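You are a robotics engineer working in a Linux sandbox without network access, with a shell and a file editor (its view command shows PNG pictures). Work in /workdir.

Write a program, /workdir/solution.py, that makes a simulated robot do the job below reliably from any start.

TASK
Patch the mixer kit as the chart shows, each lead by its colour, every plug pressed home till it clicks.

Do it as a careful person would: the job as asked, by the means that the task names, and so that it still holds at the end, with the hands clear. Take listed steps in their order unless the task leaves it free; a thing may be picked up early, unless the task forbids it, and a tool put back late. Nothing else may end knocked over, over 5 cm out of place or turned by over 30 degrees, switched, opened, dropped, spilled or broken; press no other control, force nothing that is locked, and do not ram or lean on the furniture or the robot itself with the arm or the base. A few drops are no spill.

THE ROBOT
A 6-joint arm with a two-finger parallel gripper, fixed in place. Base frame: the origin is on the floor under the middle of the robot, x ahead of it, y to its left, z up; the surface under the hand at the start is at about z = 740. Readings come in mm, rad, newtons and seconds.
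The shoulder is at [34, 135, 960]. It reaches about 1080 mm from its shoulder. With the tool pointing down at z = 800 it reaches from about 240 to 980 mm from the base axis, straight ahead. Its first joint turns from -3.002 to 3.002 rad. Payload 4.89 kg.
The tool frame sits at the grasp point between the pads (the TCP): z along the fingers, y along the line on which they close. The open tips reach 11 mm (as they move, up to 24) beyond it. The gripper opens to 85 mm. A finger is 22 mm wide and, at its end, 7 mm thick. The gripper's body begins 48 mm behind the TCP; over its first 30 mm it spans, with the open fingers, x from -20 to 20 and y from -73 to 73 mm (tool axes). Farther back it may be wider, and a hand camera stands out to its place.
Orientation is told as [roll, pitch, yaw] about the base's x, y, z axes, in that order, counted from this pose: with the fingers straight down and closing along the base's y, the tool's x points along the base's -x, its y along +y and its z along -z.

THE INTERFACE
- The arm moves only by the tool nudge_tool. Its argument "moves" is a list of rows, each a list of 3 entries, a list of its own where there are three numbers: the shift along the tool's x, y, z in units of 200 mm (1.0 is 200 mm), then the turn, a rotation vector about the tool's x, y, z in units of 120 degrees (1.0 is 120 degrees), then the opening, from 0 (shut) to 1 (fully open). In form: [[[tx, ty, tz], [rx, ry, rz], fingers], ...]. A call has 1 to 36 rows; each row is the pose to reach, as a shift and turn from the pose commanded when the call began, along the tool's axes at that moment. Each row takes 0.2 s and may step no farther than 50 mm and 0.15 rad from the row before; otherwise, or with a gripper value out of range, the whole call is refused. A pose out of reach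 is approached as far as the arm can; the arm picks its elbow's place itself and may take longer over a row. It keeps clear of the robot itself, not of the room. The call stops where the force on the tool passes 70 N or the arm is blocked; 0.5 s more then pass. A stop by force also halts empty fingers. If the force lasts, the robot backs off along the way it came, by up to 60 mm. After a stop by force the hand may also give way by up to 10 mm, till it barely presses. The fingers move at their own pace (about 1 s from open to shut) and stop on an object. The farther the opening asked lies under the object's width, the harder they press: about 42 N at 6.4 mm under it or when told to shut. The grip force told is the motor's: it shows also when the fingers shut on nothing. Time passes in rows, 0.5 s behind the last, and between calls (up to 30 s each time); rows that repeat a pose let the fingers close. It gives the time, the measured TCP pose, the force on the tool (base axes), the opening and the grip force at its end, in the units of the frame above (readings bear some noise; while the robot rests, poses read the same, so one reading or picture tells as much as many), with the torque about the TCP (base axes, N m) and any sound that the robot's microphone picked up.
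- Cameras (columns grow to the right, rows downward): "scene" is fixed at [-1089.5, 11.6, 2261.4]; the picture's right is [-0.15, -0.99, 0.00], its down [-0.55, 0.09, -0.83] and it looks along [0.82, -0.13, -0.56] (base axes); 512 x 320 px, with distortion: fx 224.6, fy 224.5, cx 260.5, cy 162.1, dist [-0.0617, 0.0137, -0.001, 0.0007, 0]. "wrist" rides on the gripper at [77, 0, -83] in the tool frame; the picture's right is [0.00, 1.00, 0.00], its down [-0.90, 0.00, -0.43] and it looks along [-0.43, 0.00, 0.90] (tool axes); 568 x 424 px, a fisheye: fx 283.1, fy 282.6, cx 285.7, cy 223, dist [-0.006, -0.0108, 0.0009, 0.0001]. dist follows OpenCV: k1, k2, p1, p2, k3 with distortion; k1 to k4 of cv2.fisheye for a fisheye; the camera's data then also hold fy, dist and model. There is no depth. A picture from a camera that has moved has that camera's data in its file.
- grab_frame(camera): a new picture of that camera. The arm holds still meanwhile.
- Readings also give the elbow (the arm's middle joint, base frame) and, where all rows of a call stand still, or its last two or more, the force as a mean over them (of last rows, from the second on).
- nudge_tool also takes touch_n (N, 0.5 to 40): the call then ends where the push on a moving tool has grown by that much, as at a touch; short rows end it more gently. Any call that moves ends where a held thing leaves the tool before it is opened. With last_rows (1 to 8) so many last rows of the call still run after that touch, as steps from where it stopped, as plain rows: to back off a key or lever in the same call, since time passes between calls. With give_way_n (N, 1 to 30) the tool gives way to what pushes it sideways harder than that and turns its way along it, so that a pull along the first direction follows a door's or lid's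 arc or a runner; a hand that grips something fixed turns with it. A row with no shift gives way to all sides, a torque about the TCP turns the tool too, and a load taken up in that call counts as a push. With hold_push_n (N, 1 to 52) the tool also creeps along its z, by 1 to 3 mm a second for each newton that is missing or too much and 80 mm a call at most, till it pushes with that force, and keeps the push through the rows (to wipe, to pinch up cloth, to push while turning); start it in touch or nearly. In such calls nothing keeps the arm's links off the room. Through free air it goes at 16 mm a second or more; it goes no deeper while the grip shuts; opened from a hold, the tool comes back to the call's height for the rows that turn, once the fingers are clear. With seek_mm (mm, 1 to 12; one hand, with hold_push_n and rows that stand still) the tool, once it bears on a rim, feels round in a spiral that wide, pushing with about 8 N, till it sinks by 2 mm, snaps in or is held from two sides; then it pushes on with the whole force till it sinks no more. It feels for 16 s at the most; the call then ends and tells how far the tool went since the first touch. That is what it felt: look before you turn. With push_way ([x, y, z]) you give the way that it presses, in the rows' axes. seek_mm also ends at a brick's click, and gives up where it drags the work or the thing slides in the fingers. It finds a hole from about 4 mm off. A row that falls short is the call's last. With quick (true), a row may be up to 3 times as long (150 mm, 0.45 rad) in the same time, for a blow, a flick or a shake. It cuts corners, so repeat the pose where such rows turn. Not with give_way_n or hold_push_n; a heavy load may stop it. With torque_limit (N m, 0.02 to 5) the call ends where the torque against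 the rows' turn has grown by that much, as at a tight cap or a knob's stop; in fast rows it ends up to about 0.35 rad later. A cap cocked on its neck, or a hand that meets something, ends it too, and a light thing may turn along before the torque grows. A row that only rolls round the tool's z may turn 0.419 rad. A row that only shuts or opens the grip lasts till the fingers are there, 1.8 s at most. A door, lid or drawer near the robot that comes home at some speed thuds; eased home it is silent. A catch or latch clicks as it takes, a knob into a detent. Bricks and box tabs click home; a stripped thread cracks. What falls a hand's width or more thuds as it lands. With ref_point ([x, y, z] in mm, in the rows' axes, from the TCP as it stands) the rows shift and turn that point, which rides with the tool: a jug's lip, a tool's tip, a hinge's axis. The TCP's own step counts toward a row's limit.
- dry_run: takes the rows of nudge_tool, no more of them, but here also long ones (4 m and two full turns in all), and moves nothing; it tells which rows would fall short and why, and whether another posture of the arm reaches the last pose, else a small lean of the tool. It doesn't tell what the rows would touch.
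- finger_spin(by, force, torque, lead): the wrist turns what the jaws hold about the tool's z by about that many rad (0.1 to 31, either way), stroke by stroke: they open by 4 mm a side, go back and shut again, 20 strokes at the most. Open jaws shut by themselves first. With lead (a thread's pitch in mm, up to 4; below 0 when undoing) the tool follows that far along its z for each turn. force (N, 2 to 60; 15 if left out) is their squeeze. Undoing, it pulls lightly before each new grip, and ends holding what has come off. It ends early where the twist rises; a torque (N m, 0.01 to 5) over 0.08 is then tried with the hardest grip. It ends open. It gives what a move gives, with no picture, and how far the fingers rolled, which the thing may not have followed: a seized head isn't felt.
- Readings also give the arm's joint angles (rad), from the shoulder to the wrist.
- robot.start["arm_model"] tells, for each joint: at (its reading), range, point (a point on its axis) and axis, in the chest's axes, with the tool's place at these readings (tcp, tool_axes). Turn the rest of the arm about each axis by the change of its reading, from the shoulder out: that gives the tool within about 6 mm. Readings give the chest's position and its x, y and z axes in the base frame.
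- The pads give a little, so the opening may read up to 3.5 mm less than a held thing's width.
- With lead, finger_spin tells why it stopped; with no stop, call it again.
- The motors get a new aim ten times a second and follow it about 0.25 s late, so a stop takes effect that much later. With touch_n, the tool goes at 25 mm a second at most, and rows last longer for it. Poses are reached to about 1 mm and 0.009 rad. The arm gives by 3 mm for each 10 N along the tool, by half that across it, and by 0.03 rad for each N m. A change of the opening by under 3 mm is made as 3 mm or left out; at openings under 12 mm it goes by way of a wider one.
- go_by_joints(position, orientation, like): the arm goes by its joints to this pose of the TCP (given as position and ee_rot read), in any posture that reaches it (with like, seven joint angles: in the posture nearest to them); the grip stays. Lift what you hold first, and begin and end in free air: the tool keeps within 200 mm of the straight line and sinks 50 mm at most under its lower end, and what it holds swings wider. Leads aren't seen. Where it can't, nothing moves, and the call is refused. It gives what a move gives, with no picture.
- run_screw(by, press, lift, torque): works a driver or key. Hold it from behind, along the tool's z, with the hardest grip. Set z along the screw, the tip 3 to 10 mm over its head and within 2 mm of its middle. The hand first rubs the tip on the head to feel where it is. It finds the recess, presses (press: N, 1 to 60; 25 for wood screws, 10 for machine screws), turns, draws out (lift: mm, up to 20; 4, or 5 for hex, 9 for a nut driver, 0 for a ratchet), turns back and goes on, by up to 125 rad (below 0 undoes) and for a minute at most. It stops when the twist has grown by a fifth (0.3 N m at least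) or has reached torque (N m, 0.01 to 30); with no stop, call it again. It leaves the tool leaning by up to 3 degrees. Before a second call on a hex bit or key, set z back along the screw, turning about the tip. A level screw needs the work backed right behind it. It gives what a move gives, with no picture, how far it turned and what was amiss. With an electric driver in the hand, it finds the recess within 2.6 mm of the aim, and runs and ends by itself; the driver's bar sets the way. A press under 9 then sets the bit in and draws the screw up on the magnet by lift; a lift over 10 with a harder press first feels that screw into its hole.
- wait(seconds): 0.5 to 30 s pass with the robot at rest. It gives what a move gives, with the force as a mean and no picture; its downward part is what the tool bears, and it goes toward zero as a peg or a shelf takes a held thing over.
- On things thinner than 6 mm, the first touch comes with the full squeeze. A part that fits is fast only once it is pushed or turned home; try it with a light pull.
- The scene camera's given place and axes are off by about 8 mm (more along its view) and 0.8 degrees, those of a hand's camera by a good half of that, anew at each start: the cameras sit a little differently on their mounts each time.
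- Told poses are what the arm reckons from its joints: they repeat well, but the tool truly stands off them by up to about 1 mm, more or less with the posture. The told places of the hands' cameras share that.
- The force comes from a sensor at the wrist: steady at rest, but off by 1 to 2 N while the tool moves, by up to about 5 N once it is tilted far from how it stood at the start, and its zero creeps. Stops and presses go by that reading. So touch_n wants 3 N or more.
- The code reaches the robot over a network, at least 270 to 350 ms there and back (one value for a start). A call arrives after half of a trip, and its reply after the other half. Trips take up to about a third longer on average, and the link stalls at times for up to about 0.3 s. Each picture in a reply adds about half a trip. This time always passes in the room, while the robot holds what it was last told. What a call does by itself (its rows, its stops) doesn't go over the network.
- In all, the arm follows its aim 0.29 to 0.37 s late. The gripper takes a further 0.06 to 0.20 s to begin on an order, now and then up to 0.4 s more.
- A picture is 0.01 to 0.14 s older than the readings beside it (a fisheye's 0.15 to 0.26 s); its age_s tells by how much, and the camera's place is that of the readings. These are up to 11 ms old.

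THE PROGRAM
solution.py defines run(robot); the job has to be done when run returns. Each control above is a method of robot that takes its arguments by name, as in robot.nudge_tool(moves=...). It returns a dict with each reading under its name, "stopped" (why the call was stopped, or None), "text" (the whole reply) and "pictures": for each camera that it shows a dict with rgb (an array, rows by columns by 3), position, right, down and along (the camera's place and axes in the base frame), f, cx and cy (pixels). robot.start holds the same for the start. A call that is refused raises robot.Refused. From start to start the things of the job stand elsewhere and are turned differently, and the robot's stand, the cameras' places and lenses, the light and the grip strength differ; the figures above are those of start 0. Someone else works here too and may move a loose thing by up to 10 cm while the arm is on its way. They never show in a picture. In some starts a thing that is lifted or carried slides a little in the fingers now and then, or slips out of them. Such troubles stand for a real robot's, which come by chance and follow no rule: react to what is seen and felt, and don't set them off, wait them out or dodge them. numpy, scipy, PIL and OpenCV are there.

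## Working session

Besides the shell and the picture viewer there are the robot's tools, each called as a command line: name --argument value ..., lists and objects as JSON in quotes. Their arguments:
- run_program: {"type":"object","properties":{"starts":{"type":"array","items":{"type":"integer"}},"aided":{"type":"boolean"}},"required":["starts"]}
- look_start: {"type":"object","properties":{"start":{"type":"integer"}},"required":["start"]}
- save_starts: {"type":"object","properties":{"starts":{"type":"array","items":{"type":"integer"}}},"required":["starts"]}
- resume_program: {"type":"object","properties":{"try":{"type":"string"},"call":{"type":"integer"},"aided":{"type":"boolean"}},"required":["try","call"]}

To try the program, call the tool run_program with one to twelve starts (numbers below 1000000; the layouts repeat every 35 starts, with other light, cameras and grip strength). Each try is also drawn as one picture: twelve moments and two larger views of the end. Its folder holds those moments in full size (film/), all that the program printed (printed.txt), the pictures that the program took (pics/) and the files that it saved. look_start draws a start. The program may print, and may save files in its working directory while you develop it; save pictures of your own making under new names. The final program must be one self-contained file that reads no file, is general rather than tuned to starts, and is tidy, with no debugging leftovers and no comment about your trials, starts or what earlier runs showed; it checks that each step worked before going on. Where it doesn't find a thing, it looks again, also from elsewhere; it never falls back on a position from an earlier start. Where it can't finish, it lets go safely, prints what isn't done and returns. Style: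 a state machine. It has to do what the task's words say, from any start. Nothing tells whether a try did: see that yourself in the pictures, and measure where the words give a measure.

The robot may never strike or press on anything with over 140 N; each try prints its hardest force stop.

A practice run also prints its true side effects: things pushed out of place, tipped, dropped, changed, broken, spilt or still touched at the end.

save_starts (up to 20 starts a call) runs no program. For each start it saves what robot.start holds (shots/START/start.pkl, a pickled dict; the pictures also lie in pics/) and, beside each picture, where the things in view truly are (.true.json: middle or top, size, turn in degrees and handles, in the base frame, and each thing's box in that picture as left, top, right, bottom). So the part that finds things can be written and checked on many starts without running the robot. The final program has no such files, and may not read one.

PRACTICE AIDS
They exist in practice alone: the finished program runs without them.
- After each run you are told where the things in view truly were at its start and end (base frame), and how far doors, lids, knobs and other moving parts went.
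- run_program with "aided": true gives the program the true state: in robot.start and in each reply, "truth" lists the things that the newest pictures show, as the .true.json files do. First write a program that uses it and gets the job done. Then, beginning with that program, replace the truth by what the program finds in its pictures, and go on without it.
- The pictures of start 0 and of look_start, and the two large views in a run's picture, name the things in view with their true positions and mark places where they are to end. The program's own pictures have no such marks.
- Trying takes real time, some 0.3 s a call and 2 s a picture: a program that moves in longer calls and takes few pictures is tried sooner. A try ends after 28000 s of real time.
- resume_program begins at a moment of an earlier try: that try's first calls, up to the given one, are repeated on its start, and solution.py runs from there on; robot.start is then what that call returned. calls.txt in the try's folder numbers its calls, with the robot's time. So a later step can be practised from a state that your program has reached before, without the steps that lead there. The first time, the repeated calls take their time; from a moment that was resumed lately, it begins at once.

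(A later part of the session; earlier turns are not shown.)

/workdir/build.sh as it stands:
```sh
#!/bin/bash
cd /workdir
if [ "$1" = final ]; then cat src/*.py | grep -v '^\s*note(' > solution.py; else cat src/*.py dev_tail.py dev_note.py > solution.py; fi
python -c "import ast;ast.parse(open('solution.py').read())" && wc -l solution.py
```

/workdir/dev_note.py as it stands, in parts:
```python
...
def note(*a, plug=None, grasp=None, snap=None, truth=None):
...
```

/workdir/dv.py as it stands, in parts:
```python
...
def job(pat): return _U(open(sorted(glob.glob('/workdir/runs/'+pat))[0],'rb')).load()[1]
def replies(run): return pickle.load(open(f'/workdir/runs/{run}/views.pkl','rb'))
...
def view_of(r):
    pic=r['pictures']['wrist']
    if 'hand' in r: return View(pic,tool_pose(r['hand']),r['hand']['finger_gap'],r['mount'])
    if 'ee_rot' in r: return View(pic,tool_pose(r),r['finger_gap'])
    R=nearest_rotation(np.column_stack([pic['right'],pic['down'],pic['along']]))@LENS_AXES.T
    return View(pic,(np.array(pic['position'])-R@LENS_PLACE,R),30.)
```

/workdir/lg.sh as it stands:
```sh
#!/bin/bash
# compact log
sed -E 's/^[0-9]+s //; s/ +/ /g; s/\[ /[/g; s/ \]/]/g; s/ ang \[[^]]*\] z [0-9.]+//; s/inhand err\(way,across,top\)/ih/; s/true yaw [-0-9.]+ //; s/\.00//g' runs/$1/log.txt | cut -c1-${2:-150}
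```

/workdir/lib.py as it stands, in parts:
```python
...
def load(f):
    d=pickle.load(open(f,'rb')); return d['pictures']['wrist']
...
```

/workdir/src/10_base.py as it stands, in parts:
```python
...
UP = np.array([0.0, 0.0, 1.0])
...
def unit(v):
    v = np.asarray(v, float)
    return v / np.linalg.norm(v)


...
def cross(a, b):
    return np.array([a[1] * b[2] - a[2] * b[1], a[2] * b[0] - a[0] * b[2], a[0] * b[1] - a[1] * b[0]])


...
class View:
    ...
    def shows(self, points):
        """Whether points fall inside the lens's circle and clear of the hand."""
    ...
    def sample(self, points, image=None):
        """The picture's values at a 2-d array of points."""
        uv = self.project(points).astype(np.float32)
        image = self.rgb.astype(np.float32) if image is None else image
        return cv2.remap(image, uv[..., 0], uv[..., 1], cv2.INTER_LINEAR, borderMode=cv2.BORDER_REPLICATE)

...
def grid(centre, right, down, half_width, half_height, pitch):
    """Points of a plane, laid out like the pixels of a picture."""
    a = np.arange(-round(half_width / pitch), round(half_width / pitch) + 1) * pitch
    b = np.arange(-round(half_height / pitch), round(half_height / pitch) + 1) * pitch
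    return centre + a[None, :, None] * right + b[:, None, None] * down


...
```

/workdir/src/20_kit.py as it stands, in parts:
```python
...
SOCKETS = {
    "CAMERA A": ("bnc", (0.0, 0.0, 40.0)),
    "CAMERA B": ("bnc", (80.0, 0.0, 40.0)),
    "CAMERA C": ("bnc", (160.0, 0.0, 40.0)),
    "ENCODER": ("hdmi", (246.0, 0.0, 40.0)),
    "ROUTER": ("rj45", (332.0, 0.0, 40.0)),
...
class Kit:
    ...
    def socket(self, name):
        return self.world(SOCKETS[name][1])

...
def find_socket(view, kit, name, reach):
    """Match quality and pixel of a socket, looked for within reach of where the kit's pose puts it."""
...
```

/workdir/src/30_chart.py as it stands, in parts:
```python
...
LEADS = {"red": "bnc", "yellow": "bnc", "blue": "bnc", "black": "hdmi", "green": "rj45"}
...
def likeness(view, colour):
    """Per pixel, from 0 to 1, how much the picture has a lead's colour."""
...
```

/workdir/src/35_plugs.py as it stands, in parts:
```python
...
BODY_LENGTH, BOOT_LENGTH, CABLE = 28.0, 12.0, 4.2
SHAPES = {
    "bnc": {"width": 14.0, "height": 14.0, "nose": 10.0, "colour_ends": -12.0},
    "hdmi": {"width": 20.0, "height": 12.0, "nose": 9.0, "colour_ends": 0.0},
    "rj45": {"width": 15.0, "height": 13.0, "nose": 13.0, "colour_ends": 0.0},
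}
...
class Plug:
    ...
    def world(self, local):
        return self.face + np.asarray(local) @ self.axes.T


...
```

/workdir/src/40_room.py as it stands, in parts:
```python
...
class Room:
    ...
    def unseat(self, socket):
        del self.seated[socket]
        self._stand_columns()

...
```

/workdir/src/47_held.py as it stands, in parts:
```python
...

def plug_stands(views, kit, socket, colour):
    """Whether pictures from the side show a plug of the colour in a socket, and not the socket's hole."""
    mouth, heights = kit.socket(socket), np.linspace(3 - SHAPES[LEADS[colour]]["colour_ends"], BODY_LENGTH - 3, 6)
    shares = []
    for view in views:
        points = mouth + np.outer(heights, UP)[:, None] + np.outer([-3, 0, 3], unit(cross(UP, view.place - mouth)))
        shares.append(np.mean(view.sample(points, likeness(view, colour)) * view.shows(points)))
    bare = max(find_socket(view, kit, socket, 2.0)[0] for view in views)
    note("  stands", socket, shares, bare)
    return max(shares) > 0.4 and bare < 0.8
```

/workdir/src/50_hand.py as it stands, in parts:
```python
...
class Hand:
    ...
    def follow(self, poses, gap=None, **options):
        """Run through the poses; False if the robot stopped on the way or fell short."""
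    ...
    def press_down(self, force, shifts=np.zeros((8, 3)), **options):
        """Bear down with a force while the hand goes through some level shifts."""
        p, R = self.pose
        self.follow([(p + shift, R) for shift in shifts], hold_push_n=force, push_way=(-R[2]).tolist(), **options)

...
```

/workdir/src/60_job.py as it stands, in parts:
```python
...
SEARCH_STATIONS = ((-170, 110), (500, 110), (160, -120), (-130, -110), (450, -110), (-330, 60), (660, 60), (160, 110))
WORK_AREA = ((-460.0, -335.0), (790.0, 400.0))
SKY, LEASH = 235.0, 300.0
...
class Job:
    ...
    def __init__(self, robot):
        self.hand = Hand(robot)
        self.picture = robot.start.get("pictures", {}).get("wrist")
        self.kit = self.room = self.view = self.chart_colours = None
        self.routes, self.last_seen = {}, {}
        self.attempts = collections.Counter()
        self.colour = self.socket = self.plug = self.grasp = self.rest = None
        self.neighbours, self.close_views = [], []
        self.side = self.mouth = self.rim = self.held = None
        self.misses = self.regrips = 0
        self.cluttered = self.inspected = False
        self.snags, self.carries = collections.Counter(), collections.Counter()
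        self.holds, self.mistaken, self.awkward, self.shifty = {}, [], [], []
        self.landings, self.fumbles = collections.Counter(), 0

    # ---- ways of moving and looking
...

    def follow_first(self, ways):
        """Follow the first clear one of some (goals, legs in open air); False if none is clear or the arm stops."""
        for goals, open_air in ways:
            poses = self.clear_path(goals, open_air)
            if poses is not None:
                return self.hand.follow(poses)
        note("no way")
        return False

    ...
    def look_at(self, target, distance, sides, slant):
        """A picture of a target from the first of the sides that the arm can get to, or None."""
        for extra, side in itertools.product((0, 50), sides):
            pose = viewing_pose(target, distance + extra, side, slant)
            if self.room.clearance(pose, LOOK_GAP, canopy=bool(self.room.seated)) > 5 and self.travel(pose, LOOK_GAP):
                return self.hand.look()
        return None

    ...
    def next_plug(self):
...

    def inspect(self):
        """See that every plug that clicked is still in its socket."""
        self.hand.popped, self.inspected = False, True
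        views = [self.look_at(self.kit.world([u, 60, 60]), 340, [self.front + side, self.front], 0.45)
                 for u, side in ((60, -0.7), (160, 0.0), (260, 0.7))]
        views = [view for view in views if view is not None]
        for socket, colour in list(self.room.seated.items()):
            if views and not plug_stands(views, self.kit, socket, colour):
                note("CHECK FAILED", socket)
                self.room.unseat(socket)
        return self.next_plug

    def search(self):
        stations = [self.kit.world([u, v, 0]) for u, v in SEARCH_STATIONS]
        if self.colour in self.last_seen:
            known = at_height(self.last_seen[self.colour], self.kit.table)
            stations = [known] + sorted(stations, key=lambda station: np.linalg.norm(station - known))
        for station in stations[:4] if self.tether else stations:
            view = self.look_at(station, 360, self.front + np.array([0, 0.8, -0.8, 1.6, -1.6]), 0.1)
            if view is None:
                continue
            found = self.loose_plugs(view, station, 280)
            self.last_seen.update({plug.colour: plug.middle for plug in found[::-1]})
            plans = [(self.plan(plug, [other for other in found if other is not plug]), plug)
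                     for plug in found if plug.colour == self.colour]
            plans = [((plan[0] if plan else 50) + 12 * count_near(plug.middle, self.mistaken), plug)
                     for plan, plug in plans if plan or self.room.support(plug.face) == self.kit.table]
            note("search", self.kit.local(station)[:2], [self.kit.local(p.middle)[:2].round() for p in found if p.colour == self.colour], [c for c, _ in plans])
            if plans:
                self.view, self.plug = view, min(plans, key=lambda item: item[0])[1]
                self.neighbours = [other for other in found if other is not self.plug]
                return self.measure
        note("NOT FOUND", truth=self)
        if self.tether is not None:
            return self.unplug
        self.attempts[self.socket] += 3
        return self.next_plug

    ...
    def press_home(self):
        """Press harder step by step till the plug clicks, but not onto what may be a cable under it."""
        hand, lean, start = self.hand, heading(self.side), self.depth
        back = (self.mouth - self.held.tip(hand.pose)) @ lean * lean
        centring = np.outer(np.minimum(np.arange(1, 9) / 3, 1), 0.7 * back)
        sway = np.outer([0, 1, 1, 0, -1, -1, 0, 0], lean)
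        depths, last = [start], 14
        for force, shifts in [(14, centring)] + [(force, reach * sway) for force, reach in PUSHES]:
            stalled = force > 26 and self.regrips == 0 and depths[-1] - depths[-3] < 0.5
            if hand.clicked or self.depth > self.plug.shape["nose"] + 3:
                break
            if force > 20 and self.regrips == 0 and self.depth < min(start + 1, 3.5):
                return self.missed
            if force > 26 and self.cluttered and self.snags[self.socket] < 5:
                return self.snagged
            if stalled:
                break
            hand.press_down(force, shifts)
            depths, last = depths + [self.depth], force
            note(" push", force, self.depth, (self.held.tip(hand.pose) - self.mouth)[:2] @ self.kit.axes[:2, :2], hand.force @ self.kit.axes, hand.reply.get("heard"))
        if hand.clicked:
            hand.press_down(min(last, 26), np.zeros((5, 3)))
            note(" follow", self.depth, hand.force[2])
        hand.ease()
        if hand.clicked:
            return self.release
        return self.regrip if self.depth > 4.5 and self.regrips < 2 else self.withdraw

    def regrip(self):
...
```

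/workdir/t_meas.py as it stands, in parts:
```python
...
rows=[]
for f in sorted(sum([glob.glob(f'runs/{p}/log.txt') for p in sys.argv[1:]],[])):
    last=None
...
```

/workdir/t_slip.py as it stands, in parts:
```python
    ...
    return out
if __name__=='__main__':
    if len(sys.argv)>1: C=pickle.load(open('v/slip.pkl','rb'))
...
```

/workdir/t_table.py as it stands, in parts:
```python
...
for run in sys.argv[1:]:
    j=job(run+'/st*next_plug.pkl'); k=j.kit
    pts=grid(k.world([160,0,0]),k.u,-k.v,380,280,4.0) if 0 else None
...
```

```bash
cd /workdir && ./lg.sh 033_start24 130 | awk '/===== yellow CAMERA/{p=1} p' | grep -v "rolls\|litter\|stands\|laid"| sed -E 's/stopped in row.*/stopped/' | head -120
```

```text
#39 c173 ===== yellow CAMERA B
#40 c176 search [-126.4 219.1] [[-145. 260.] [-127. 220.]] [2.04 1.83]
#42 c182 measured 0.99 2 24.23 -0 | err [-0.2 -0.7 0.9] tilt 90
#42 c182 grasp 55 30 False False
#43 c187 gripped 14.40 34 | err [-0.4 -0.6 0.7] tilt 90
#43 c192 tow [240. -277.1 7.] 139.57 64
#43 c194 hover -180 14.40 [1.7 -0.9 1.8] None
#45 c198 aim [0.7 0.1] 6.47 0.71 | ih [1.2 -0.3 0.5] tilt 6
#45 c198 mouth False [0. 0. 0.]
#45 c200 enter 4.39 [2.5 0.8 2.8]
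#45 c201 push 14 6.71 [0.3 -0.2] [5.2 -0.4 12.] None
#45 c202 push 20 10.10 [0.5 -0.2] [2.7 -3.2 18.6] snap
#45 c203 follow 10.10 21.30
#45 c206 released True [1.4 -0.7 1.4] None 236.07
#45 c206 ===== yellow IN 3
#46 c209 search [233. -265.] [] []
#47 c212 search [160. -120.] [[283. -180.] [172. 88.] [138. 113.]] [2.06]
#49 c218 measured 1 2 -68.90 -0 | err [-0. 0. 0.8] tilt 81
#49 c218 grasp 60 30 False False
#50 c223 gripped 14.40 34 | err [-0.2 0.1 0.8] tilt 81
#50 c225 hover -180 14.40 [1.5 -0.3 1.5] None
#52 c229 aim [-1.5 0.] 5.39 0.68 | ih [1. 0.5 -2.] tilt 8
#52 c229 mouth True [-0.2 0.4 -0.2]
#52 c231 enter 2.54 [1.5 0.1 1.5]
#52 c232 try 4.12
#52 c233 push 14 4.72 [-0. -0.6] [1.6 -2.6 13.2] None
#52 c234 push 20 8.36 [-0.3 -0.1] [-1.1 -5.2 19.7] snap
#52 c235 follow 8.46 19.70
#52 c239 released True [1.5 -0.5 1.5] None 235.17
#52 c239 ===== red CAMERA A
#53 c242 search [-138.4 52.1] [[-138. 51.] [-135. 95.]] [0.68 0.78]
#55 c248 measured 1 2 -4.10 -0.01 | err [0.2 -0.6 1.1] tilt 90
#55 c248 grasp 60 30 False False
#56 c253 gripped 14.40 34.30 | err [-0.1 -0.5 0.7] tilt 90
#56 c255 tow [94.3 -290.1 7.] 127.57 61
#56 c257 hover -180 14.40 [1.6 -0.5 1.7] None
#58 c261 aim [-0.1 0.3] 0.74 0.66 | ih [0.7 0.6 -0.2] tilt 1
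#58 c261 mouth True [-0.3 0.1 -0.4]
#58 c263 enter 2.46 [1.6 0.1 0.8]
#58 c264 try 3.75
#58 c265 push 14 4.22 [0.1 0.1] [2.9 -3.3 14.] None
#58 c266 push 20 5.32 [0.3 -0.] [3.9 -4.7 21.6] None
#58 c267 push 26 9.72 [0.1 0.] [4. -5.6 24.9] snap
#58 c268 follow 9.89 25.40
#58 c271 released True [1.4 -0.8 1.2] None 235.57
#58 c271 ===== red IN 2
#59 c274 search [89.9 -276.8] [[91. -13.]] []
#60 c277 search [160. -120.] [[169. -183.]] [1.64]
#62 c283 measured 1.01 2 -78.26 0.01 | err [-0.3 -0.4 0.4] tilt 85
#62 c283 grasp 60 30 False False
#63 c288 gripped 14.40 33.90 | err [-0.4 -0.6 0.4] tilt 85
#63 c290 hover -180 14.40 [1.3 -0.7 1.4] None
#65 c294 aim [-1.4 0.1] 3.61 0.66 | ih [0.4 0.1 -1.2] tilt 6
#65 c294 mouth True [-0. -0. -0.]
#65 c296 enter 4.25 [1.5 1.3 1.9]
#65 c297 push 14 5.27 [0.5 0.7] [0.5 0.1 13.7] None
#65 c298 push 20 9.28 [0.1 0.4] [0. -1.3 18.8] snap
#65 c299 follow 9.28 19.30
#65 c303 released True [1.4 -0.5 1.7] None 234.97
#65 c303 ===== blue CAMERA C
#66 c306 search [-113.4 -74.7] [[-132. -35.] [-113. -72.]] [1.76 1.70]
#68 c312 measured 1.02 2 24.63 -0.01 | err [0.1 0.2 1.1] tilt 90
#68 c312 grasp 55 30 False False
#69 c317 gripped 14.40 33.80 | err [-0. 0.3 0.7] tilt 90
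#69 c319 tow [254.3 -290.1 7.] 167.68 70
#69 c321 hover -90 14.40 [2.3 -0.1 2.7] None
#71 c325 aim [0. 0.1] 1.43 0.78 | ih [0.6 0.1 0.4] tilt 1
#71 c325 mouth True [-0.2 -0.1 -0.1]
#71 c327 enter 4.82 [1.8 2. 1.5]
#71 c328 push 14 5.83 [0.3 0.1] [1.1 0.1 13.1] None
#71 c329 push 20 10.11 [0.2 0.1] [0.6 -0.8 18.9] snap
#71 c330 follow 10.08 21.10
#71 c334 released True [2.3 0.4 2.5] None 235.47
#71 c334 ===== blue IN 1
#72 c337 search [249.9 -276.8] [] []
#73 c340 search [160. -120.] [[305. -141.] [141. 129.] [173. 90.] [166. 128.] [140. 105.]] [2.57]
#75 c346 measured 1.02 2 -72.90 -0 | err [0.2 0.2 -0.2] tilt 82
#75 c346 grasp 55 30 False False
#76 c351 gripped 14.40 34 | err [0.1 -0. -0.2] tilt 82
#76 c353 hover -180 14.40 [2.2 -0.7 1.9] None
#78 c357 aim [-0.2 0.3] 1.09 0.67 | ih [0.3 0.4 0.2] tilt 2
#78 c357 mouth True [-0.1 0.1 -0.1]
#78 c359 enter 3.91 [1.9 0.9 2.3]
#78 c360 push 14 5.79 [0.3 -0.3] [1.8 -2. 12.4] None
#78 c361 push 20 10.14 [0.3 -0.2] [2.5 -3.3 18.6] snap
#78 c362 follow 10.14 20.70
#78 c365 released True [1.5 -0.3 1.6] None 235.07
#81 c374 CHECK FAILED IN 3
#81 c374 CHECK FAILED IN 2
#81 c374 ===== yellow IN 3
#82 c377 search [176.9 119.6] [[191. 42.] [157. 129.]] []
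#83 c380 search [160. 110.] [[160. 134.]] []
#84 c383 search [160. -120.] [[134. 102.] [181. 156.] [177. 117.]] []
#85 c386 search [500. 110.] [] []
#85 c386 NOT FOUND | [80. 0. 54.] t1 [161. 123. 66.] t4
#85 c386 UNPLUG CAMERA B
#85 c391 pulled 14.40 [1.5 -0.3 1.4] None pop
#85 c393 tow [80. -290. 7.] 109.57 42
#85 c394 hover -180 0 [-3. -2.3 2.5] stopped
#85 c394 let go 0 stopped
#88 c405 ===== yellow CAMERA B
#89 c408 search [76.7 19.1] [] []
#90 c411 search [160. 110.] [] []
#91 c414 search [160. -120.] [[216. -176.] [-60. -272.]] [24.49 1.57]
#93 c420 measured 0.97 2 -68.81 -0.01 | err [-0.2 -0. 0.6] tilt 85
#93 c420 grasp 60 30 False False
#94 c425 gripped 14.40 33.80 | err [-0. 0.1 0.8] tilt 85
#94 c430 tow [240. -277.1 7.] 139.57 51
#94 c432 hover -180 14.40 [1.9 -0.6 2.1] None
#96 c436 aim [-0.2 0.] 0.34 0.53 | ih [0.4 0.6 0.2] tilt 1
#96 c436 mouth False [0. 0. 0.]
#96 c438 enter 4.25 [1.8 0.5 1.3]
#96 c439 push 14 6.84 [0.1 -0.] [2.8 -4.7 12.2] None
#96 c440 push 20 9.89 [0.2 -0.1] [3.8 -7.3 20.4] snap
#96 c441 follow 9.89 20.70
#96 c444 released True [1.5 -0.5 1.8] None 236.17
#96 c444 ===== yellow IN 3
#97 c447 search [233. -265.] [[192. -254.]] [1.91]
#99 c453 measured 1.02 2 -159.03 0.01 | err [-0.8 -0.1 -0.1] tilt 90
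#99 c453 grasp 60 30 False False
```

```bash
cd /workdir && grep -h stands runs/033_start24/log.txt | head -10 | cut -c1-100; python - <<'EOF'
from dv import *
V=replies('033_start24')
cv2.imwrite('v/a.png',np.hstack([cv2.resize(V[i]['pictures']['wrist']['rgb'][60:300,130:440,::-1],None,fx=1.6,fy=1.6) for i in (78,79,80)]))
EOF
grep -h stands runs/03[13]*/log.txt | awk '{print $NF}' | sort -n | tail -12 | tr '\n' ' '; grep -n "def find_socket" -A22 src/20_kit.py
```

```text
704s #81 c374   stands ROUTER [1.00 1.00 1.00] 0.53
704s #81 c374   stands NETWORK [0.00 0.86 1.00] 0.67
704s #81 c374   stands ENCODER [1.00 1.00 1.00] 0.43
704s #81 c374   stands PROGRAM [0.17 1.00 1.00] 0.60
704s #81 c374   stands CAMERA B [1.00 1.00 0.99] 0.52
704s #81 c374   stands IN 3 [0.12 0.29 0.38] 0.47
704s #81 c374   stands CAMERA A [1.00 1.00 1.00] 0.51
704s #81 c374   stands IN 2 [0.34 0.19 0.00] 0.63
704s #81 c374   stands CAMERA C [0.99 0.99 1.00] 0.41
704s #81 c374   stands IN 1 [1.00 1.00 0.00] 0.66
0.68 0.68 0.69 0.70 0.71 0.72 0.72 0.72 0.73 0.74 0.75 0.77 75:def find_socket(view, kit, name, reach):
76-    """Match quality and pixel of a socket, looked for within reach of where the kit's pose puts it."""
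77-    pitch = 0.5
78-    centre = kit.socket(name)
79-    if not view.shows(grid(centre, kit.u, kit.v, 18.0, 18.0, 18.0)).all():
80-        return 0.0, None
81-    patch = view.sample(grid(centre, kit.u, kit.v, 17 + reach, 17 + reach, pitch))[..., 0]
82-    quality, at = match_pattern(patch, socket_pattern(SOCKETS[name][0], grid(np.zeros(2), *np.eye(2), 17, 17, pitch)))
83-    shift = at * pitch - reach
84-    return quality, view.project(centre + shift[0] * kit.u + shift[1] * kit.v)
85-
86-
87-def sight_sockets(views, kit, reach):
88-    found = [(view, name, *find_socket(view, kit, name, reach)) for view in views for name in SOCKETS]
89-    return [(view, name, pixel) for view, name, quality, pixel in found if quality > 0.6]
90-
91-
92-def fit_kit(sightings, kit, mount):
93-    """Kit pose and camera mount that explain the sightings best, and the typical miss in pixels."""
94-    views = {id(view): view for view, _, _ in sightings}.values()
95-
96-    def misses(x):
97-        for view in views:
```

View /workdir/v/a.png

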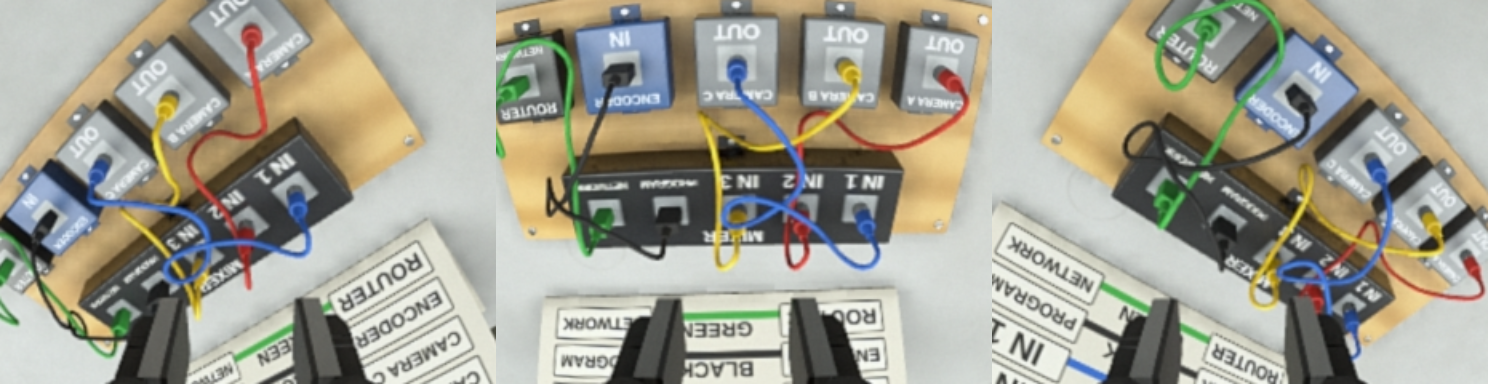

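```bash
cd /workdir && cat > t_insp.py <<'EOF'
from dv import *
import multiprocessing as mp, os
def one(run):
    j=job(run+'/st*next_plug.pkl'); k=j.kit; out=[]
    col={s:c for c,ss in j.routes.items() for s in ss}
    for i,r in enumerate(replies(run)):
        v=view_of(r)
        if not r.get('truth') or not 280<np.linalg.norm(v.place-k.world([160,60,60]))<420 or v.place[2]<k.table+250: continue
        for s in SOCKETS:
            mouth=k.socket(s)
            if not v.shows(grid(mouth,k.u,k.v,18.,18.,18.)).all(): continue
            T=[t for t in r['truth'] if 'plug' in t['name'] and np.linalg.norm(np.array(t['centre'])-mouth-15*UP)<8]
            heights=np.linspace(3-SHAPES[LEADS[col[s]]]['colour_ends'],BODY_LENGTH-3,6)
            pts=mouth+np.outer(heights,UP)[:,None]+np.outer([-3,0,3],unit(cross(UP,v.place-mouth)))
            sh=np.mean(v.sample(pts,likeness(v,col[s]))*v.shows(pts))
            slant=math.degrees(math.acos(unit(v.place-mouth)[2]))
            out.append((run,i+1,s,col[s],bool(T),sh,find_socket(v,k,s,2.0)[0],slant))
    return out
if __name__=='__main__':
    runs=[r[5:] for p in sys.argv[1:] for r in glob.glob('runs/'+p)]
    R=sum(mp.Pool(4).map(one,runs),[]); pickle.dump(R,open('v/insp.pkl','wb'))
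EOF
python t_insp.py '028*' '031*' '033*' && python - <<'EOF'
import pickle,numpy as np
np.set_printoptions(precision=2,suppress=True,linewidth=160)
R=pickle.load(open('/workdir/v/insp.pkl','rb'))
for c in ('red','yellow','blue','green','black'):
  for full in (True,False):
    A=np.array([r[5:] for r in R if r[3]==c and r[4]==full and r[7]<45])
    print(c,full,len(A),'share',np.percentile(A[:,0],[1,10,50,90,99]),'bare',np.percentile(A[:,1],[1,10,50,90,99,100]))
print([(r[:3],round(r[5],2),round(r[6],2),round(r[7])) for r in R if r[4] and r[6]>0.78 and (r[5]<0.5 or r[3]=='black')][:20])
EOF
```

```text
red True 124 share [0.07 0.38 1.   1.   1.  ] bare [0.19 0.36 0.51 0.64 0.72 0.73]
red False 93 share [0. 0. 0. 0. 0.] bare [0.1  0.35 0.88 0.92 0.96 0.96]
yellow True 188 share [0.02 0.61 0.99 1.   1.  ] bare [0.16 0.28 0.49 0.67 0.75 0.77]
yellow False 86 share [0.   0.   0.   0.   0.09] bare [0.18 0.37 0.86 0.91 0.95 0.95]
blue True 167 share [0.8  0.99 1.   1.   1.  ] bare [0.21 0.32 0.43 0.65 0.68 0.68]
blue False 104 share [0. 0. 0. 0. 0.] bare [0.22 0.4  0.86 0.92 0.95 0.95]
green True 174 share [0.68 1.   1.   1.   1.  ] bare [0.34 0.45 0.58 0.7  0.74 0.75]
green False 52 share [0. 0. 0. 0. 0.] bare [0.13 0.25 0.88 0.95 0.96 0.96]
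black True 173 share [0.34 0.98 1.   1.   1.  ] bare [0.27 0.32 0.43 0.6  0.68 0.69]
black False 47 share [0.   0.   0.03 0.1  0.36] bare [0.17 0.32 0.89 0.95 0.96 0.96]
[]
```

```bash
cd /workdir && cat > t_seat.py <<'EOF'
from dv import *
# how the seated plugs stand at the end (or over time with a socket name)
if sys.argv[1] in SOCKETS:
    s,run=sys.argv[1:3]; k=job(run+'/st*next_plug.pkl').kit; last=None
    for i,r in enumerate(replies(run)):
        for t in r.get('truth',[]):
            d=(np.array(t['centre'])-k.socket(s))@k.axes
            if 'plug' in t['name'] and np.linalg.norm(d-15*UP)<8 and (last is None or np.abs(d-last).max()>0.4): last=d; print(i+1,d.round(1),t['tilt'])
else:
  for run in sorted(r[5:] for p in sys.argv[1:] for r in glob.glob('runs/'+p)):
    j=job(run+'/st*next_plug.pkl'); k=j.kit; S={}
    for r in replies(run)[-3:]:
        for t in r.get('truth',[]):
            for s in SOCKETS:
                d=(np.array(t['centre'])-k.socket(s))@k.axes
                if 'plug' in t['name'] and np.linalg.norm(d-15*UP)<8: S[s]=(t['centre'][2]-(792 if SOCKETS[s][1][1]>50 else 780),t['tilt'])
    print(run,' '.join(f'{S[s][0]:.0f}/{S[s][1]}' if s in S else '--' for s in SOCKETS))
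EOF
python t_seat.py PROGRAM 033_start25; python t_seat.py '028*' '031*' '033*'
```

```text
35 [-1.9 -0.5 16.9] 6
028_start10 15/1 15/1 15/1 16/3 14/1 15/0 15/0 15/1 16/1 14/1
028_start12 15/1 15/1 15/0 16/1 14/1 15/0 15/0 15/0 16/1 14/1
028_start13 15/1 16/1 15/1 16/1 14/1 15/1 15/3 15/2 16/1 14/0
028_start31 15/0 16/2 15/2 16/1 14/1 15/0 15/0 15/1 16/3 14/2
028_start9 15/0 16/2 15/0 16/1 -- 15/1 15/3 15/1 16/4 --
031_start14 16/2 15/1 15/0 16/1 14/1 15/1 15/1 15/0 16/0 14/0
031_start16 15/1 15/0 15/1 16/4 14/0 16/4 15/3 17/2 16/4 14/0
031_start17 15/2 15/2 15/1 16/1 14/1 15/0 15/3 15/1 16/1 15/1
031_start18 16/0 15/0 15/0 16/1 14/0 15/0 15/3 15/0 16/1 14/0
031_start19 16/1 15/0 15/0 16/1 14/1 15/4 15/3 15/0 16/1 14/0
031_start9 15/1 16/1 15/1 16/0 14/1 15/2 15/3 16/1 16/1 15/0
033_start20 15/0 15/1 15/0 16/0 14/0 15/1 15/2 15/0 16/1 14/1
033_start21 15/1 15/1 15/1 16/0 14/1 15/1 15/3 15/1 16/1 14/1
033_start22 15/1 15/0 15/1 16/1 14/1 15/3 15/1 15/1 16/1 14/0
033_start23 15/1 15/1 15/2 16/1 14/1 15/1 15/1 15/2 16/2 14/0
033_start24 -- -- 15/2 16/2 14/0 15/0 16/2 18/4 16/1 14/1
033_start25 15/0 15/1 15/1 16/0 14/1 15/2 15/2 15/3 17/6 14/0
```

```bash
cd /workdir && ./lg.sh 033_start22 130 | awk '/===== yellow IN 3/{p=1} /===== red CAMERA/{p=0} p' | grep -v "rolls\|litter"| sed -E 's/stopped in row.*/stopped/'; grep -c "mouth False" runs/0{28,31,33}*/log.txt | tr '\n' ' ' | sed 's/runs\///g; s/\/log.txt//g'; cat > t_mouth.py <<'EOF'
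from dv import *
C=[]
for f in sorted(sum([glob.glob(f'runs/{p}/log.txt') for p in sys.argv[1:]],[])):
    run=f.split('/')[1]; L=[int(re.search(r'#(\d+)',l)[1]) for l in open(f) if 'mouth False' in l]
    if not L: continue
    V=replies(run)
    for i in L:
        im=cv2.resize(V[i-1]['pictures']['wrist']['rgb'][175:275,236:336,::-1],None,fx=1.8,fy=1.8); cv2.putText(im,f'{run[1:3]}_{run[9:]}:{i}',(2,12),0,.45,(0,0,255)); C.append(im)
while len(C)%8: C.append(C[0]*0)
cv2.imwrite('v/a.png',np.vstack([np.hstack(C[i:i+8]) for i in range(0,len(C),8)]))
EOF
python t_mouth.py '028*' '031*' '033*'
```

```text
#48 c220 ===== yellow IN 3
#49 c223 search [169.9 -276.8] [[181. -5.]] []
#50 c226 search [160. -120.] [[228. -157.]] [2.21]
#52 c232 measured 0.99 2 -75.92 -0.03 | err [-0.6 0.5 1.1] tilt 82
#52 c232 grasp 60 30 False False
#53 c237 gripped 14.10 32 | err [-1.3 0.6 0.9] tilt 82
#53 c239 hover 180 14.10 [-1. 0.3 1.5] None
#55 c243 aim [-3.1 0.1] 4.30 0.63 | ih [1. 0. -3.6] tilt 8
#55 c243 mouth False [0. 0. 0.]
#55 c245 enter -1.35 [-1.4 -0.4 1.9]
#55 c246 SEEK 4.12 [-2.3 2.1 -4.1] stopped
#55 c247 push 14 4.19 [-2.3 2.1] [-2.2 -3.2 14.8] None
#55 c248 push 20 4.84 [-2.3 1.7] [-2.3 -4.2 19.1] None
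#55 c249 push 26 5.82 [-2.3 1.6] [-1.8 -6.4 24.9] None
#55 c250 push 26 6.08 [-1.8 1.7] [0.3 -8.3 24.4] None
#55 c250 SWEEP 1
#57 c260 aim [-3.2 0.1] 7.91 0.60 | ih [0.2 0.2 -2.2] tilt 6
#57 c260 mouth False [0. 0. 0.]
#57 c262 enter -0.67 [-1. -0.1 1.5]
#57 c263 SEEK 4.11 [-1.6 -0.6 -4.1] stopped
#57 c264 push 14 4.32 [-1.5 -0.1] [-2.4 -2.5 13.3] None
#57 c265 push 20 5.16 [-1.5 0.3] [-1.8 -3.7 20.] None
#57 c266 push 26 6 [-1.2 0.6] [-3. -3.1 25.5] None
#57 c267 push 26 8.30 [-1.5 0.9] [-3.7 -3. 25.] None
#57 c267 SWEEP 2
#59 c277 aim [-4.9 0.1] 1.78 0.49 | ih [-0.3 0.7 -3.] tilt 7
#59 c277 mouth False [0. 0. 0.]
#59 c279 enter -0.41 [-0.4 -0.7 1.8]
#59 c280 SEEK 2.06 [1.3 -0.1 -2.1] None
#59 c281 push 14 2.58 [0.6 0.3] [3.1 -6.4 15.3] None
#59 c282 push 20 3.46 [0.2 0.6] [2. -5.7 20.9] None
#59 c283 push 26 4 [-0.2 0.7] [1.9 -6. 24.8] None
#59 c284 push 26 5.53 [-1.7 1.1] [-1.3 -5.9 26.3] None
#59 c284 SWEEP 3
#59 c289 hover -120 14.10 [-0.8 1. 1.1] None
#61 c293 aim [-5.8 -0.1] 0.40 0.49 | ih [-2. 0.1 -2.7] tilt 6
#63 c297 aim [-6.2 -0.1] -2.52 0.51 | ih [-2.6 1. -3.2] tilt 5
#63 c297 mouth False [0. 0. 0.]
#63 c299 enter 0.49 [-0.6 0.5 0.2]
#63 c300 SEEK 3.26 [0.2 0.3 -3.3] None
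#63 c301 push 14 3.54 [0.1 0.] [1.1 4.2 13.4] None
#63 c302 push 20 4.17 [0.1 0.1] [-0.6 0.8 21.] None
#63 c303 push 26 4.89 [0.1 0.1] [-0.4 -0.5 25.9] None
#63 c304 push 26 9.14 [-0.9 -1.1] [-2. -3.2 24.1] snap
#63 c305 follow 9.19 26.20
#63 c309 released True [-1.1 0.3 0.] None 232.46
028_start10:1 028_start12:2 028_start13:3 028_start31:0 028_start9:3 031_start14:1 031_start16:2 031_start17:1 031_start18:2 031_start19:1 031_start9:1 033_start20:1 033_start21:0 033_start22:4 033_start23:0 033_start24:5 033_start25:0 
```

View /workdir/v/a.png

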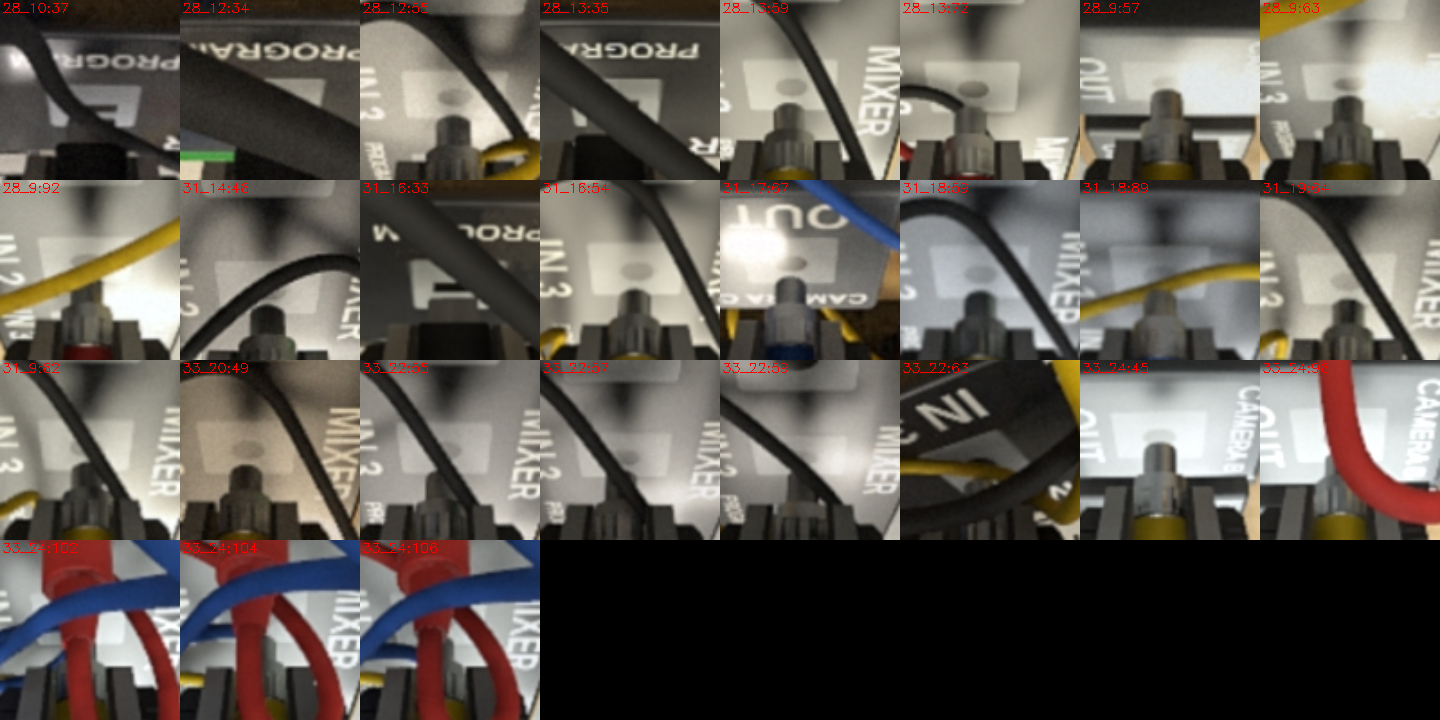

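```bash
cd /workdir && python - <<'EOF'
s=open('src/47_held.py').read()
s=s[:s.index('def plug_stands')]+'''def plug_stands(view, kit, socket, colour):
    """True if a picture shows a plug of the colour in a socket, False if it shows the bare hole, else None."""
    mouth, heights = kit.socket(socket), np.linspace(3 - SHAPES[LEADS[colour]]["colour_ends"], BODY_LENGTH - 3, 6)
    points = mouth + np.outer(heights, UP)[:, None] + np.outer([-3, 0, 3], unit(cross(UP, view.place - mouth)))
    coloured = np.mean(view.sample(points, likeness(view, colour)) * view.shows(points)) > 0.5
    bare = find_socket(view, kit, socket, 2.0)[0] > 0.82
    return None if coloured == bare else bool(coloured)
'''
open('src/47_held.py','w').write(s)

s=open('src/60_job.py').read()
old=s[s.index('    def inspect(self):'):s.index('    def search(self):')]
new='''    def inspect(self):
        """See that every plug that clicked is still in its socket; one that cables hide is looked at from other sides."""
        self.hand.popped, self.inspected = False, True
        unseen = dict(self.room.seated)
        for u, side, slant in INSPECTIONS:
            view = self.look_at(self.kit.world([u, 60, 60]), 340, [self.front + side], slant) if unseen else None
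            for socket, colour in list(unseen.items()) if view else []:
                stands = plug_stands(view, self.kit, socket, colour)
                note("  stands", socket, stands)
                if stands is not None:
                    del unseen[socket]
                if stands is False:
                    note("CHECK FAILED", socket)
                    self.room.unseat(socket)
                    self.tangled.add(colour)
        note("unseen", list(unseen))
        return self.next_plug

'''
s=s.replace(old,new)
s=s.replace('''WORK_AREA = (''','''INSPECTIONS = ((160, 0.0, 0.45), (60, -0.7, 0.45), (260, 0.7, 0.45), (160, 0.0, 0.7), (160, 0.0, 0.15),
               (60, -1.4, 0.6), (260, 1.4, 0.6))
WORK_AREA = (''')
s=s.replace('''        self.landings, self.fumbles = collections.Counter(), 0
''','''        self.landings, self.fumbles, self.tangled = collections.Counter(), 0, set()
''')
s=s.replace('''    def follow_first(self, ways):''','''    def follow(self, poses):
        """Run through poses; a lead that may be caught in the kit is carried slowly, and no farther once it pulls."""
        wary = self.holding and self.colour in self.tangled
        return self.hand.follow(poses, **({"touch_n": 10} if wary else {}))

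    def follow_first(self, ways):''')
s=s.replace("                return self.hand.follow(poses)\n        note(\"no way\")","                return self.follow(poses)\n        note(\"no way\")")
s=s.replace("            return self.hand.follow(poses)\n        note(\"no swing\")","            return self.follow(poses)\n        note(\"no swing\")")
s=s.replace("                    return self.hand.follow(poses)\n        note(\"no tow\")","                    return self.follow(poses)\n        note(\"no tow\")")
s=s.replace('''        self.room.unseat(socket)
        return self.carry
''','''        self.room.unseat(socket)
        self.tangled.add(self.colour)
        return self.carry
''')
old=s[s.index("            stalled = force > 26"):s.index("            hand.press_down(force, shifts)")]
new='''            stuck = force > 32 or force > 26 and depths[-1] - depths[-3] < 0.5
            if hand.clicked or self.depth > self.plug.shape["nose"] + 3 or stuck and self.regrips == 0:
                break
            if force > 20 and self.regrips == 0 and self.depth < min(start + 1, 3.5):
                return self.missed
            if stuck and self.cluttered and self.snags[self.socket] < 5:
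                return self.snagged
'''
s=s.replace(old,new)
s=s.replace('''        return self.regrip if self.depth > 4.5 and self.regrips < 2 else self.withdraw
''','''        if self.depth > 4.5 and self.regrips < 2:
            return self.regrip
        return self.snagged if self.cluttered else self.withdraw
''')
open('src/60_job.py','w').write(s)
EOF
grep -n "self.hand.follow\|self.follow(" src/60_job.py; ./build.sh; ./lg.sh 033_start24 130 | awk '/c444 ===== yellow IN 3/{p=1} p' | grep -v "rolls\|litter\|stands\|laid\|push\|mouth\|search\|measured"| sed -E 's/stopped in row.*/stopped/' | cut -c1-110 | head -100
```

```text
85:        return self.hand.follow(poses, **({"touch_n": 10} if wary else {}))
92:                return self.follow(poses)
139:            return self.follow(poses)
177:                    return self.follow(poses)
1948 solution.py
#96 c444 ===== yellow IN 3
#99 c453 grasp 60 30 False False
#100 c458 gripped 14.40 33.60 | err [-0.8 -0.4 0.7] tilt 90
#100 c460 hover -180 14.40 [1.8 -1. 2.1] None
#102 c464 aim [-0.8 -0.1] -0.34 0.53 | ih [0.4 0.4 -0.4] tilt 1
#102 c466 enter -3.37 [1.4 2. 4.9]
#102 c466 SWEEP 1
#104 c475 aim [-0.7 0.] 0.34 0.49 | ih [1. -0. 0.2] tilt 1
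#104 c477 enter -2.79 [0.8 1.2 4.1]
#104 c478 SEEK 4.96 [-0.3 0.5 -5.] stopped
#104 c482 SWEEP 2
#106 c493 aim [-1.2 -0.1] -1.43 0.44 | ih [0.4 0.2 -0.2] tilt 2
#106 c495 enter 3.70 [1.8 1.5 3.]
#106 c498 follow 9.30 19.20
#106 c502 released True [1.3 -0.7 1.5] None 235.17
#106 c502 ===== red IN 2
#110 c514 NOT FOUND | [0. -1. 54.] t1 [107. 122. 66.] t1
#110 c514 UNPLUG CAMERA A
#110 c519 pulled 14.40 [0.9 -0.5 1.5] None pop
#110 c522 tow [0. -290. 7.] 109.57 42
#110 c525 ===== red CAMERA A
#113 c535 grasp 60 30 False False
#114 c540 gripped 14.40 33.60 | err [-0.4 0.1 0.8] tilt 61
#114 c542 tow [160. -277.1 7.] 139.57 52
#114 c545 ===== red CAMERA A
#117 c554 grasp 60 30 False False
#118 c559 gripped 14.40 33.80 | err [-0.5 -0.3 0.7] tilt 90
#118 c561 tow [-94.3 -290.1 7.] 131.68 41
#118 c564 ===== red CAMERA A
#124 c582 grasp 30 30 True False
#125 c586 TOUCHED [-1.2 2.2 12.5] [3.6 0.9 3.]
#125 c586 let go 29.50 stopped
#125 c588 ===== red CAMERA A
#128 c597 grasp 30 30 True False
#129 c601 TOUCHED [0. 0.9 8.3] [3.6 0.3 3.8]
#129 c601 let go 29.50 stopped
#129 c603 ===== red CAMERA A
#132 c612 grasp 0 20.20 True True
#133 c617 gripped 0 27.10 | err [-1.1 -0. 0.7] tilt 90
#133 c617 let go 0 None
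#133 c619 ===== red CAMERA A
#136 c628 grasp 0 20.20 True True
#137 c633 gripped 0 27.10 | err [-1.4 -0. 0.7] tilt 90
#137 c633 let go 0 None
#137 c635 ===== red CAMERA A
#140 c644 grasp 30 30 True False
#141 c648 TOUCHED [-0.2 0.5 5.8] [2.7 0.8 1.5]
#141 c648 let go 29.50 stopped
#141 c650 ===== red CAMERA A
#144 c659 grasp 0 14.20 True True
#145 c664 gripped 0 27.20 | err [-0.5 0.3 0.7] tilt 90
#145 c664 let go 0 None
#145 c666 ===== red CAMERA A
#148 c675 grasp 0 20.20 True True
#149 c680 gripped 0 27 | err [-0.6 0.4 0.7] tilt 90
#149 c680 let go 0 None
#149 c682 ===== red CAMERA A
#152 c691 grasp 30 30 True False
#153 c696 gripped 14.40 34.50 | err [-0.1 0.3 0.7] tilt 90
#153 c700 ===== red CAMERA A
#162 c727 NOT FOUND | [193. 21. 46.] t90 [107. 124. 67.] t3
#162 c727 ===== red CAMERA A
#171 c754 NOT FOUND | [193. 21. 46.] t90 [107. 124. 67.] t3
#174 c763 CHECK FAILED IN 3
#174 c763 ===== yellow IN 3
#174 c763 UNPLUG CAMERA B
#174 c768 pulled 13.90 [1.3 -0.1 1.2] None pop
#174 c770 tow [-14.3 -290.1 7.] 131.68 38
#174 c773 ===== yellow CAMERA B
#177 c782 grasp 60 30 False False
#178 c787 gripped 14.40 33.70 | err [-0.8 -0.3 0.4] tilt 74
#178 c789 tow [292.1 -252.8 7.] -170.32 44
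#178 c792 ===== yellow CAMERA B
#181 c802 grasp 60 30 False False
#182 c807 gripped 14.40 33.80 | err [-0.3 -0.4 0.7] tilt 90
#182 c809 tow [-80. -277.1 7.] 119.68 67
#182 c810 hover -180 0 [-7.5 -2.1 -4.5] stopped
#182 c810 let go 0 stopped
#182 c812 ===== yellow CAMERA B
#189 c833 ===== yellow CAMERA B
#192 c842 ===== yellow CAMERA B
#201 c869 NOT FOUND | [161. 123. 69.] t4 [288. 254. 6.] t90
#201 c869 ===== yellow CAMERA B
#210 c896 NOT FOUND | 
#210 c896 ===== yellow CAMERA B
#219 c923 NOT FOUND | 
```

```bash
cd /workdir && ls && wc -l src/*.py && cat build.sh && cat dev_tail.py | head -60
```

```text
__pycache__
build.sh
dev_note.py
dev_probe_body.py
dev_survey.py
dev_tail.py
dv.py
lg.sh
lib.py
mont.py
pics
runs
shots
show.py
sm.sh
solution.py
src
start0
t1.py
t10.py
t11.py
t12.py
t2.py
t3.py
t4.py
t5.py
t6.py
t7.py
t8.py
t9.py
t_body.py
t_chart.py
t_dbg.py
t_ent.py
t_fk.py
t_insp.py
t_lit.py
t_meas.py
t_mouth.py
t_plan.py
t_refit.py
t_seat.py
t_sheet.py
t_slip.py
t_slipv.py
t_slipw.py
t_table.py
t_v3.py
v
vw.py
  257 src/10_base.py
  124 src/20_kit.py
  117 src/30_chart.py
  190 src/35_plugs.py
  154 src/40_room.py
  189 src/45_grasps.py
   85 src/47_held.py
   86 src/50_hand.py
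  654 src/60_job.py
 1856 total
#!/bin/bash
cd /workdir
if [ "$1" = final ]; then cat src/*.py | grep -v '^\s*note(' > solution.py; else cat src/*.py dev_tail.py dev_note.py > solution.py; fi
python -c "import ast;ast.parse(open('solution.py').read())" && wc -l solution.py


RESUME = None
SNAP = False
KEEP = ("next_plug", "carry", "aim", "lay_down", "pick_up", "measure")
HOOKS = {}
```

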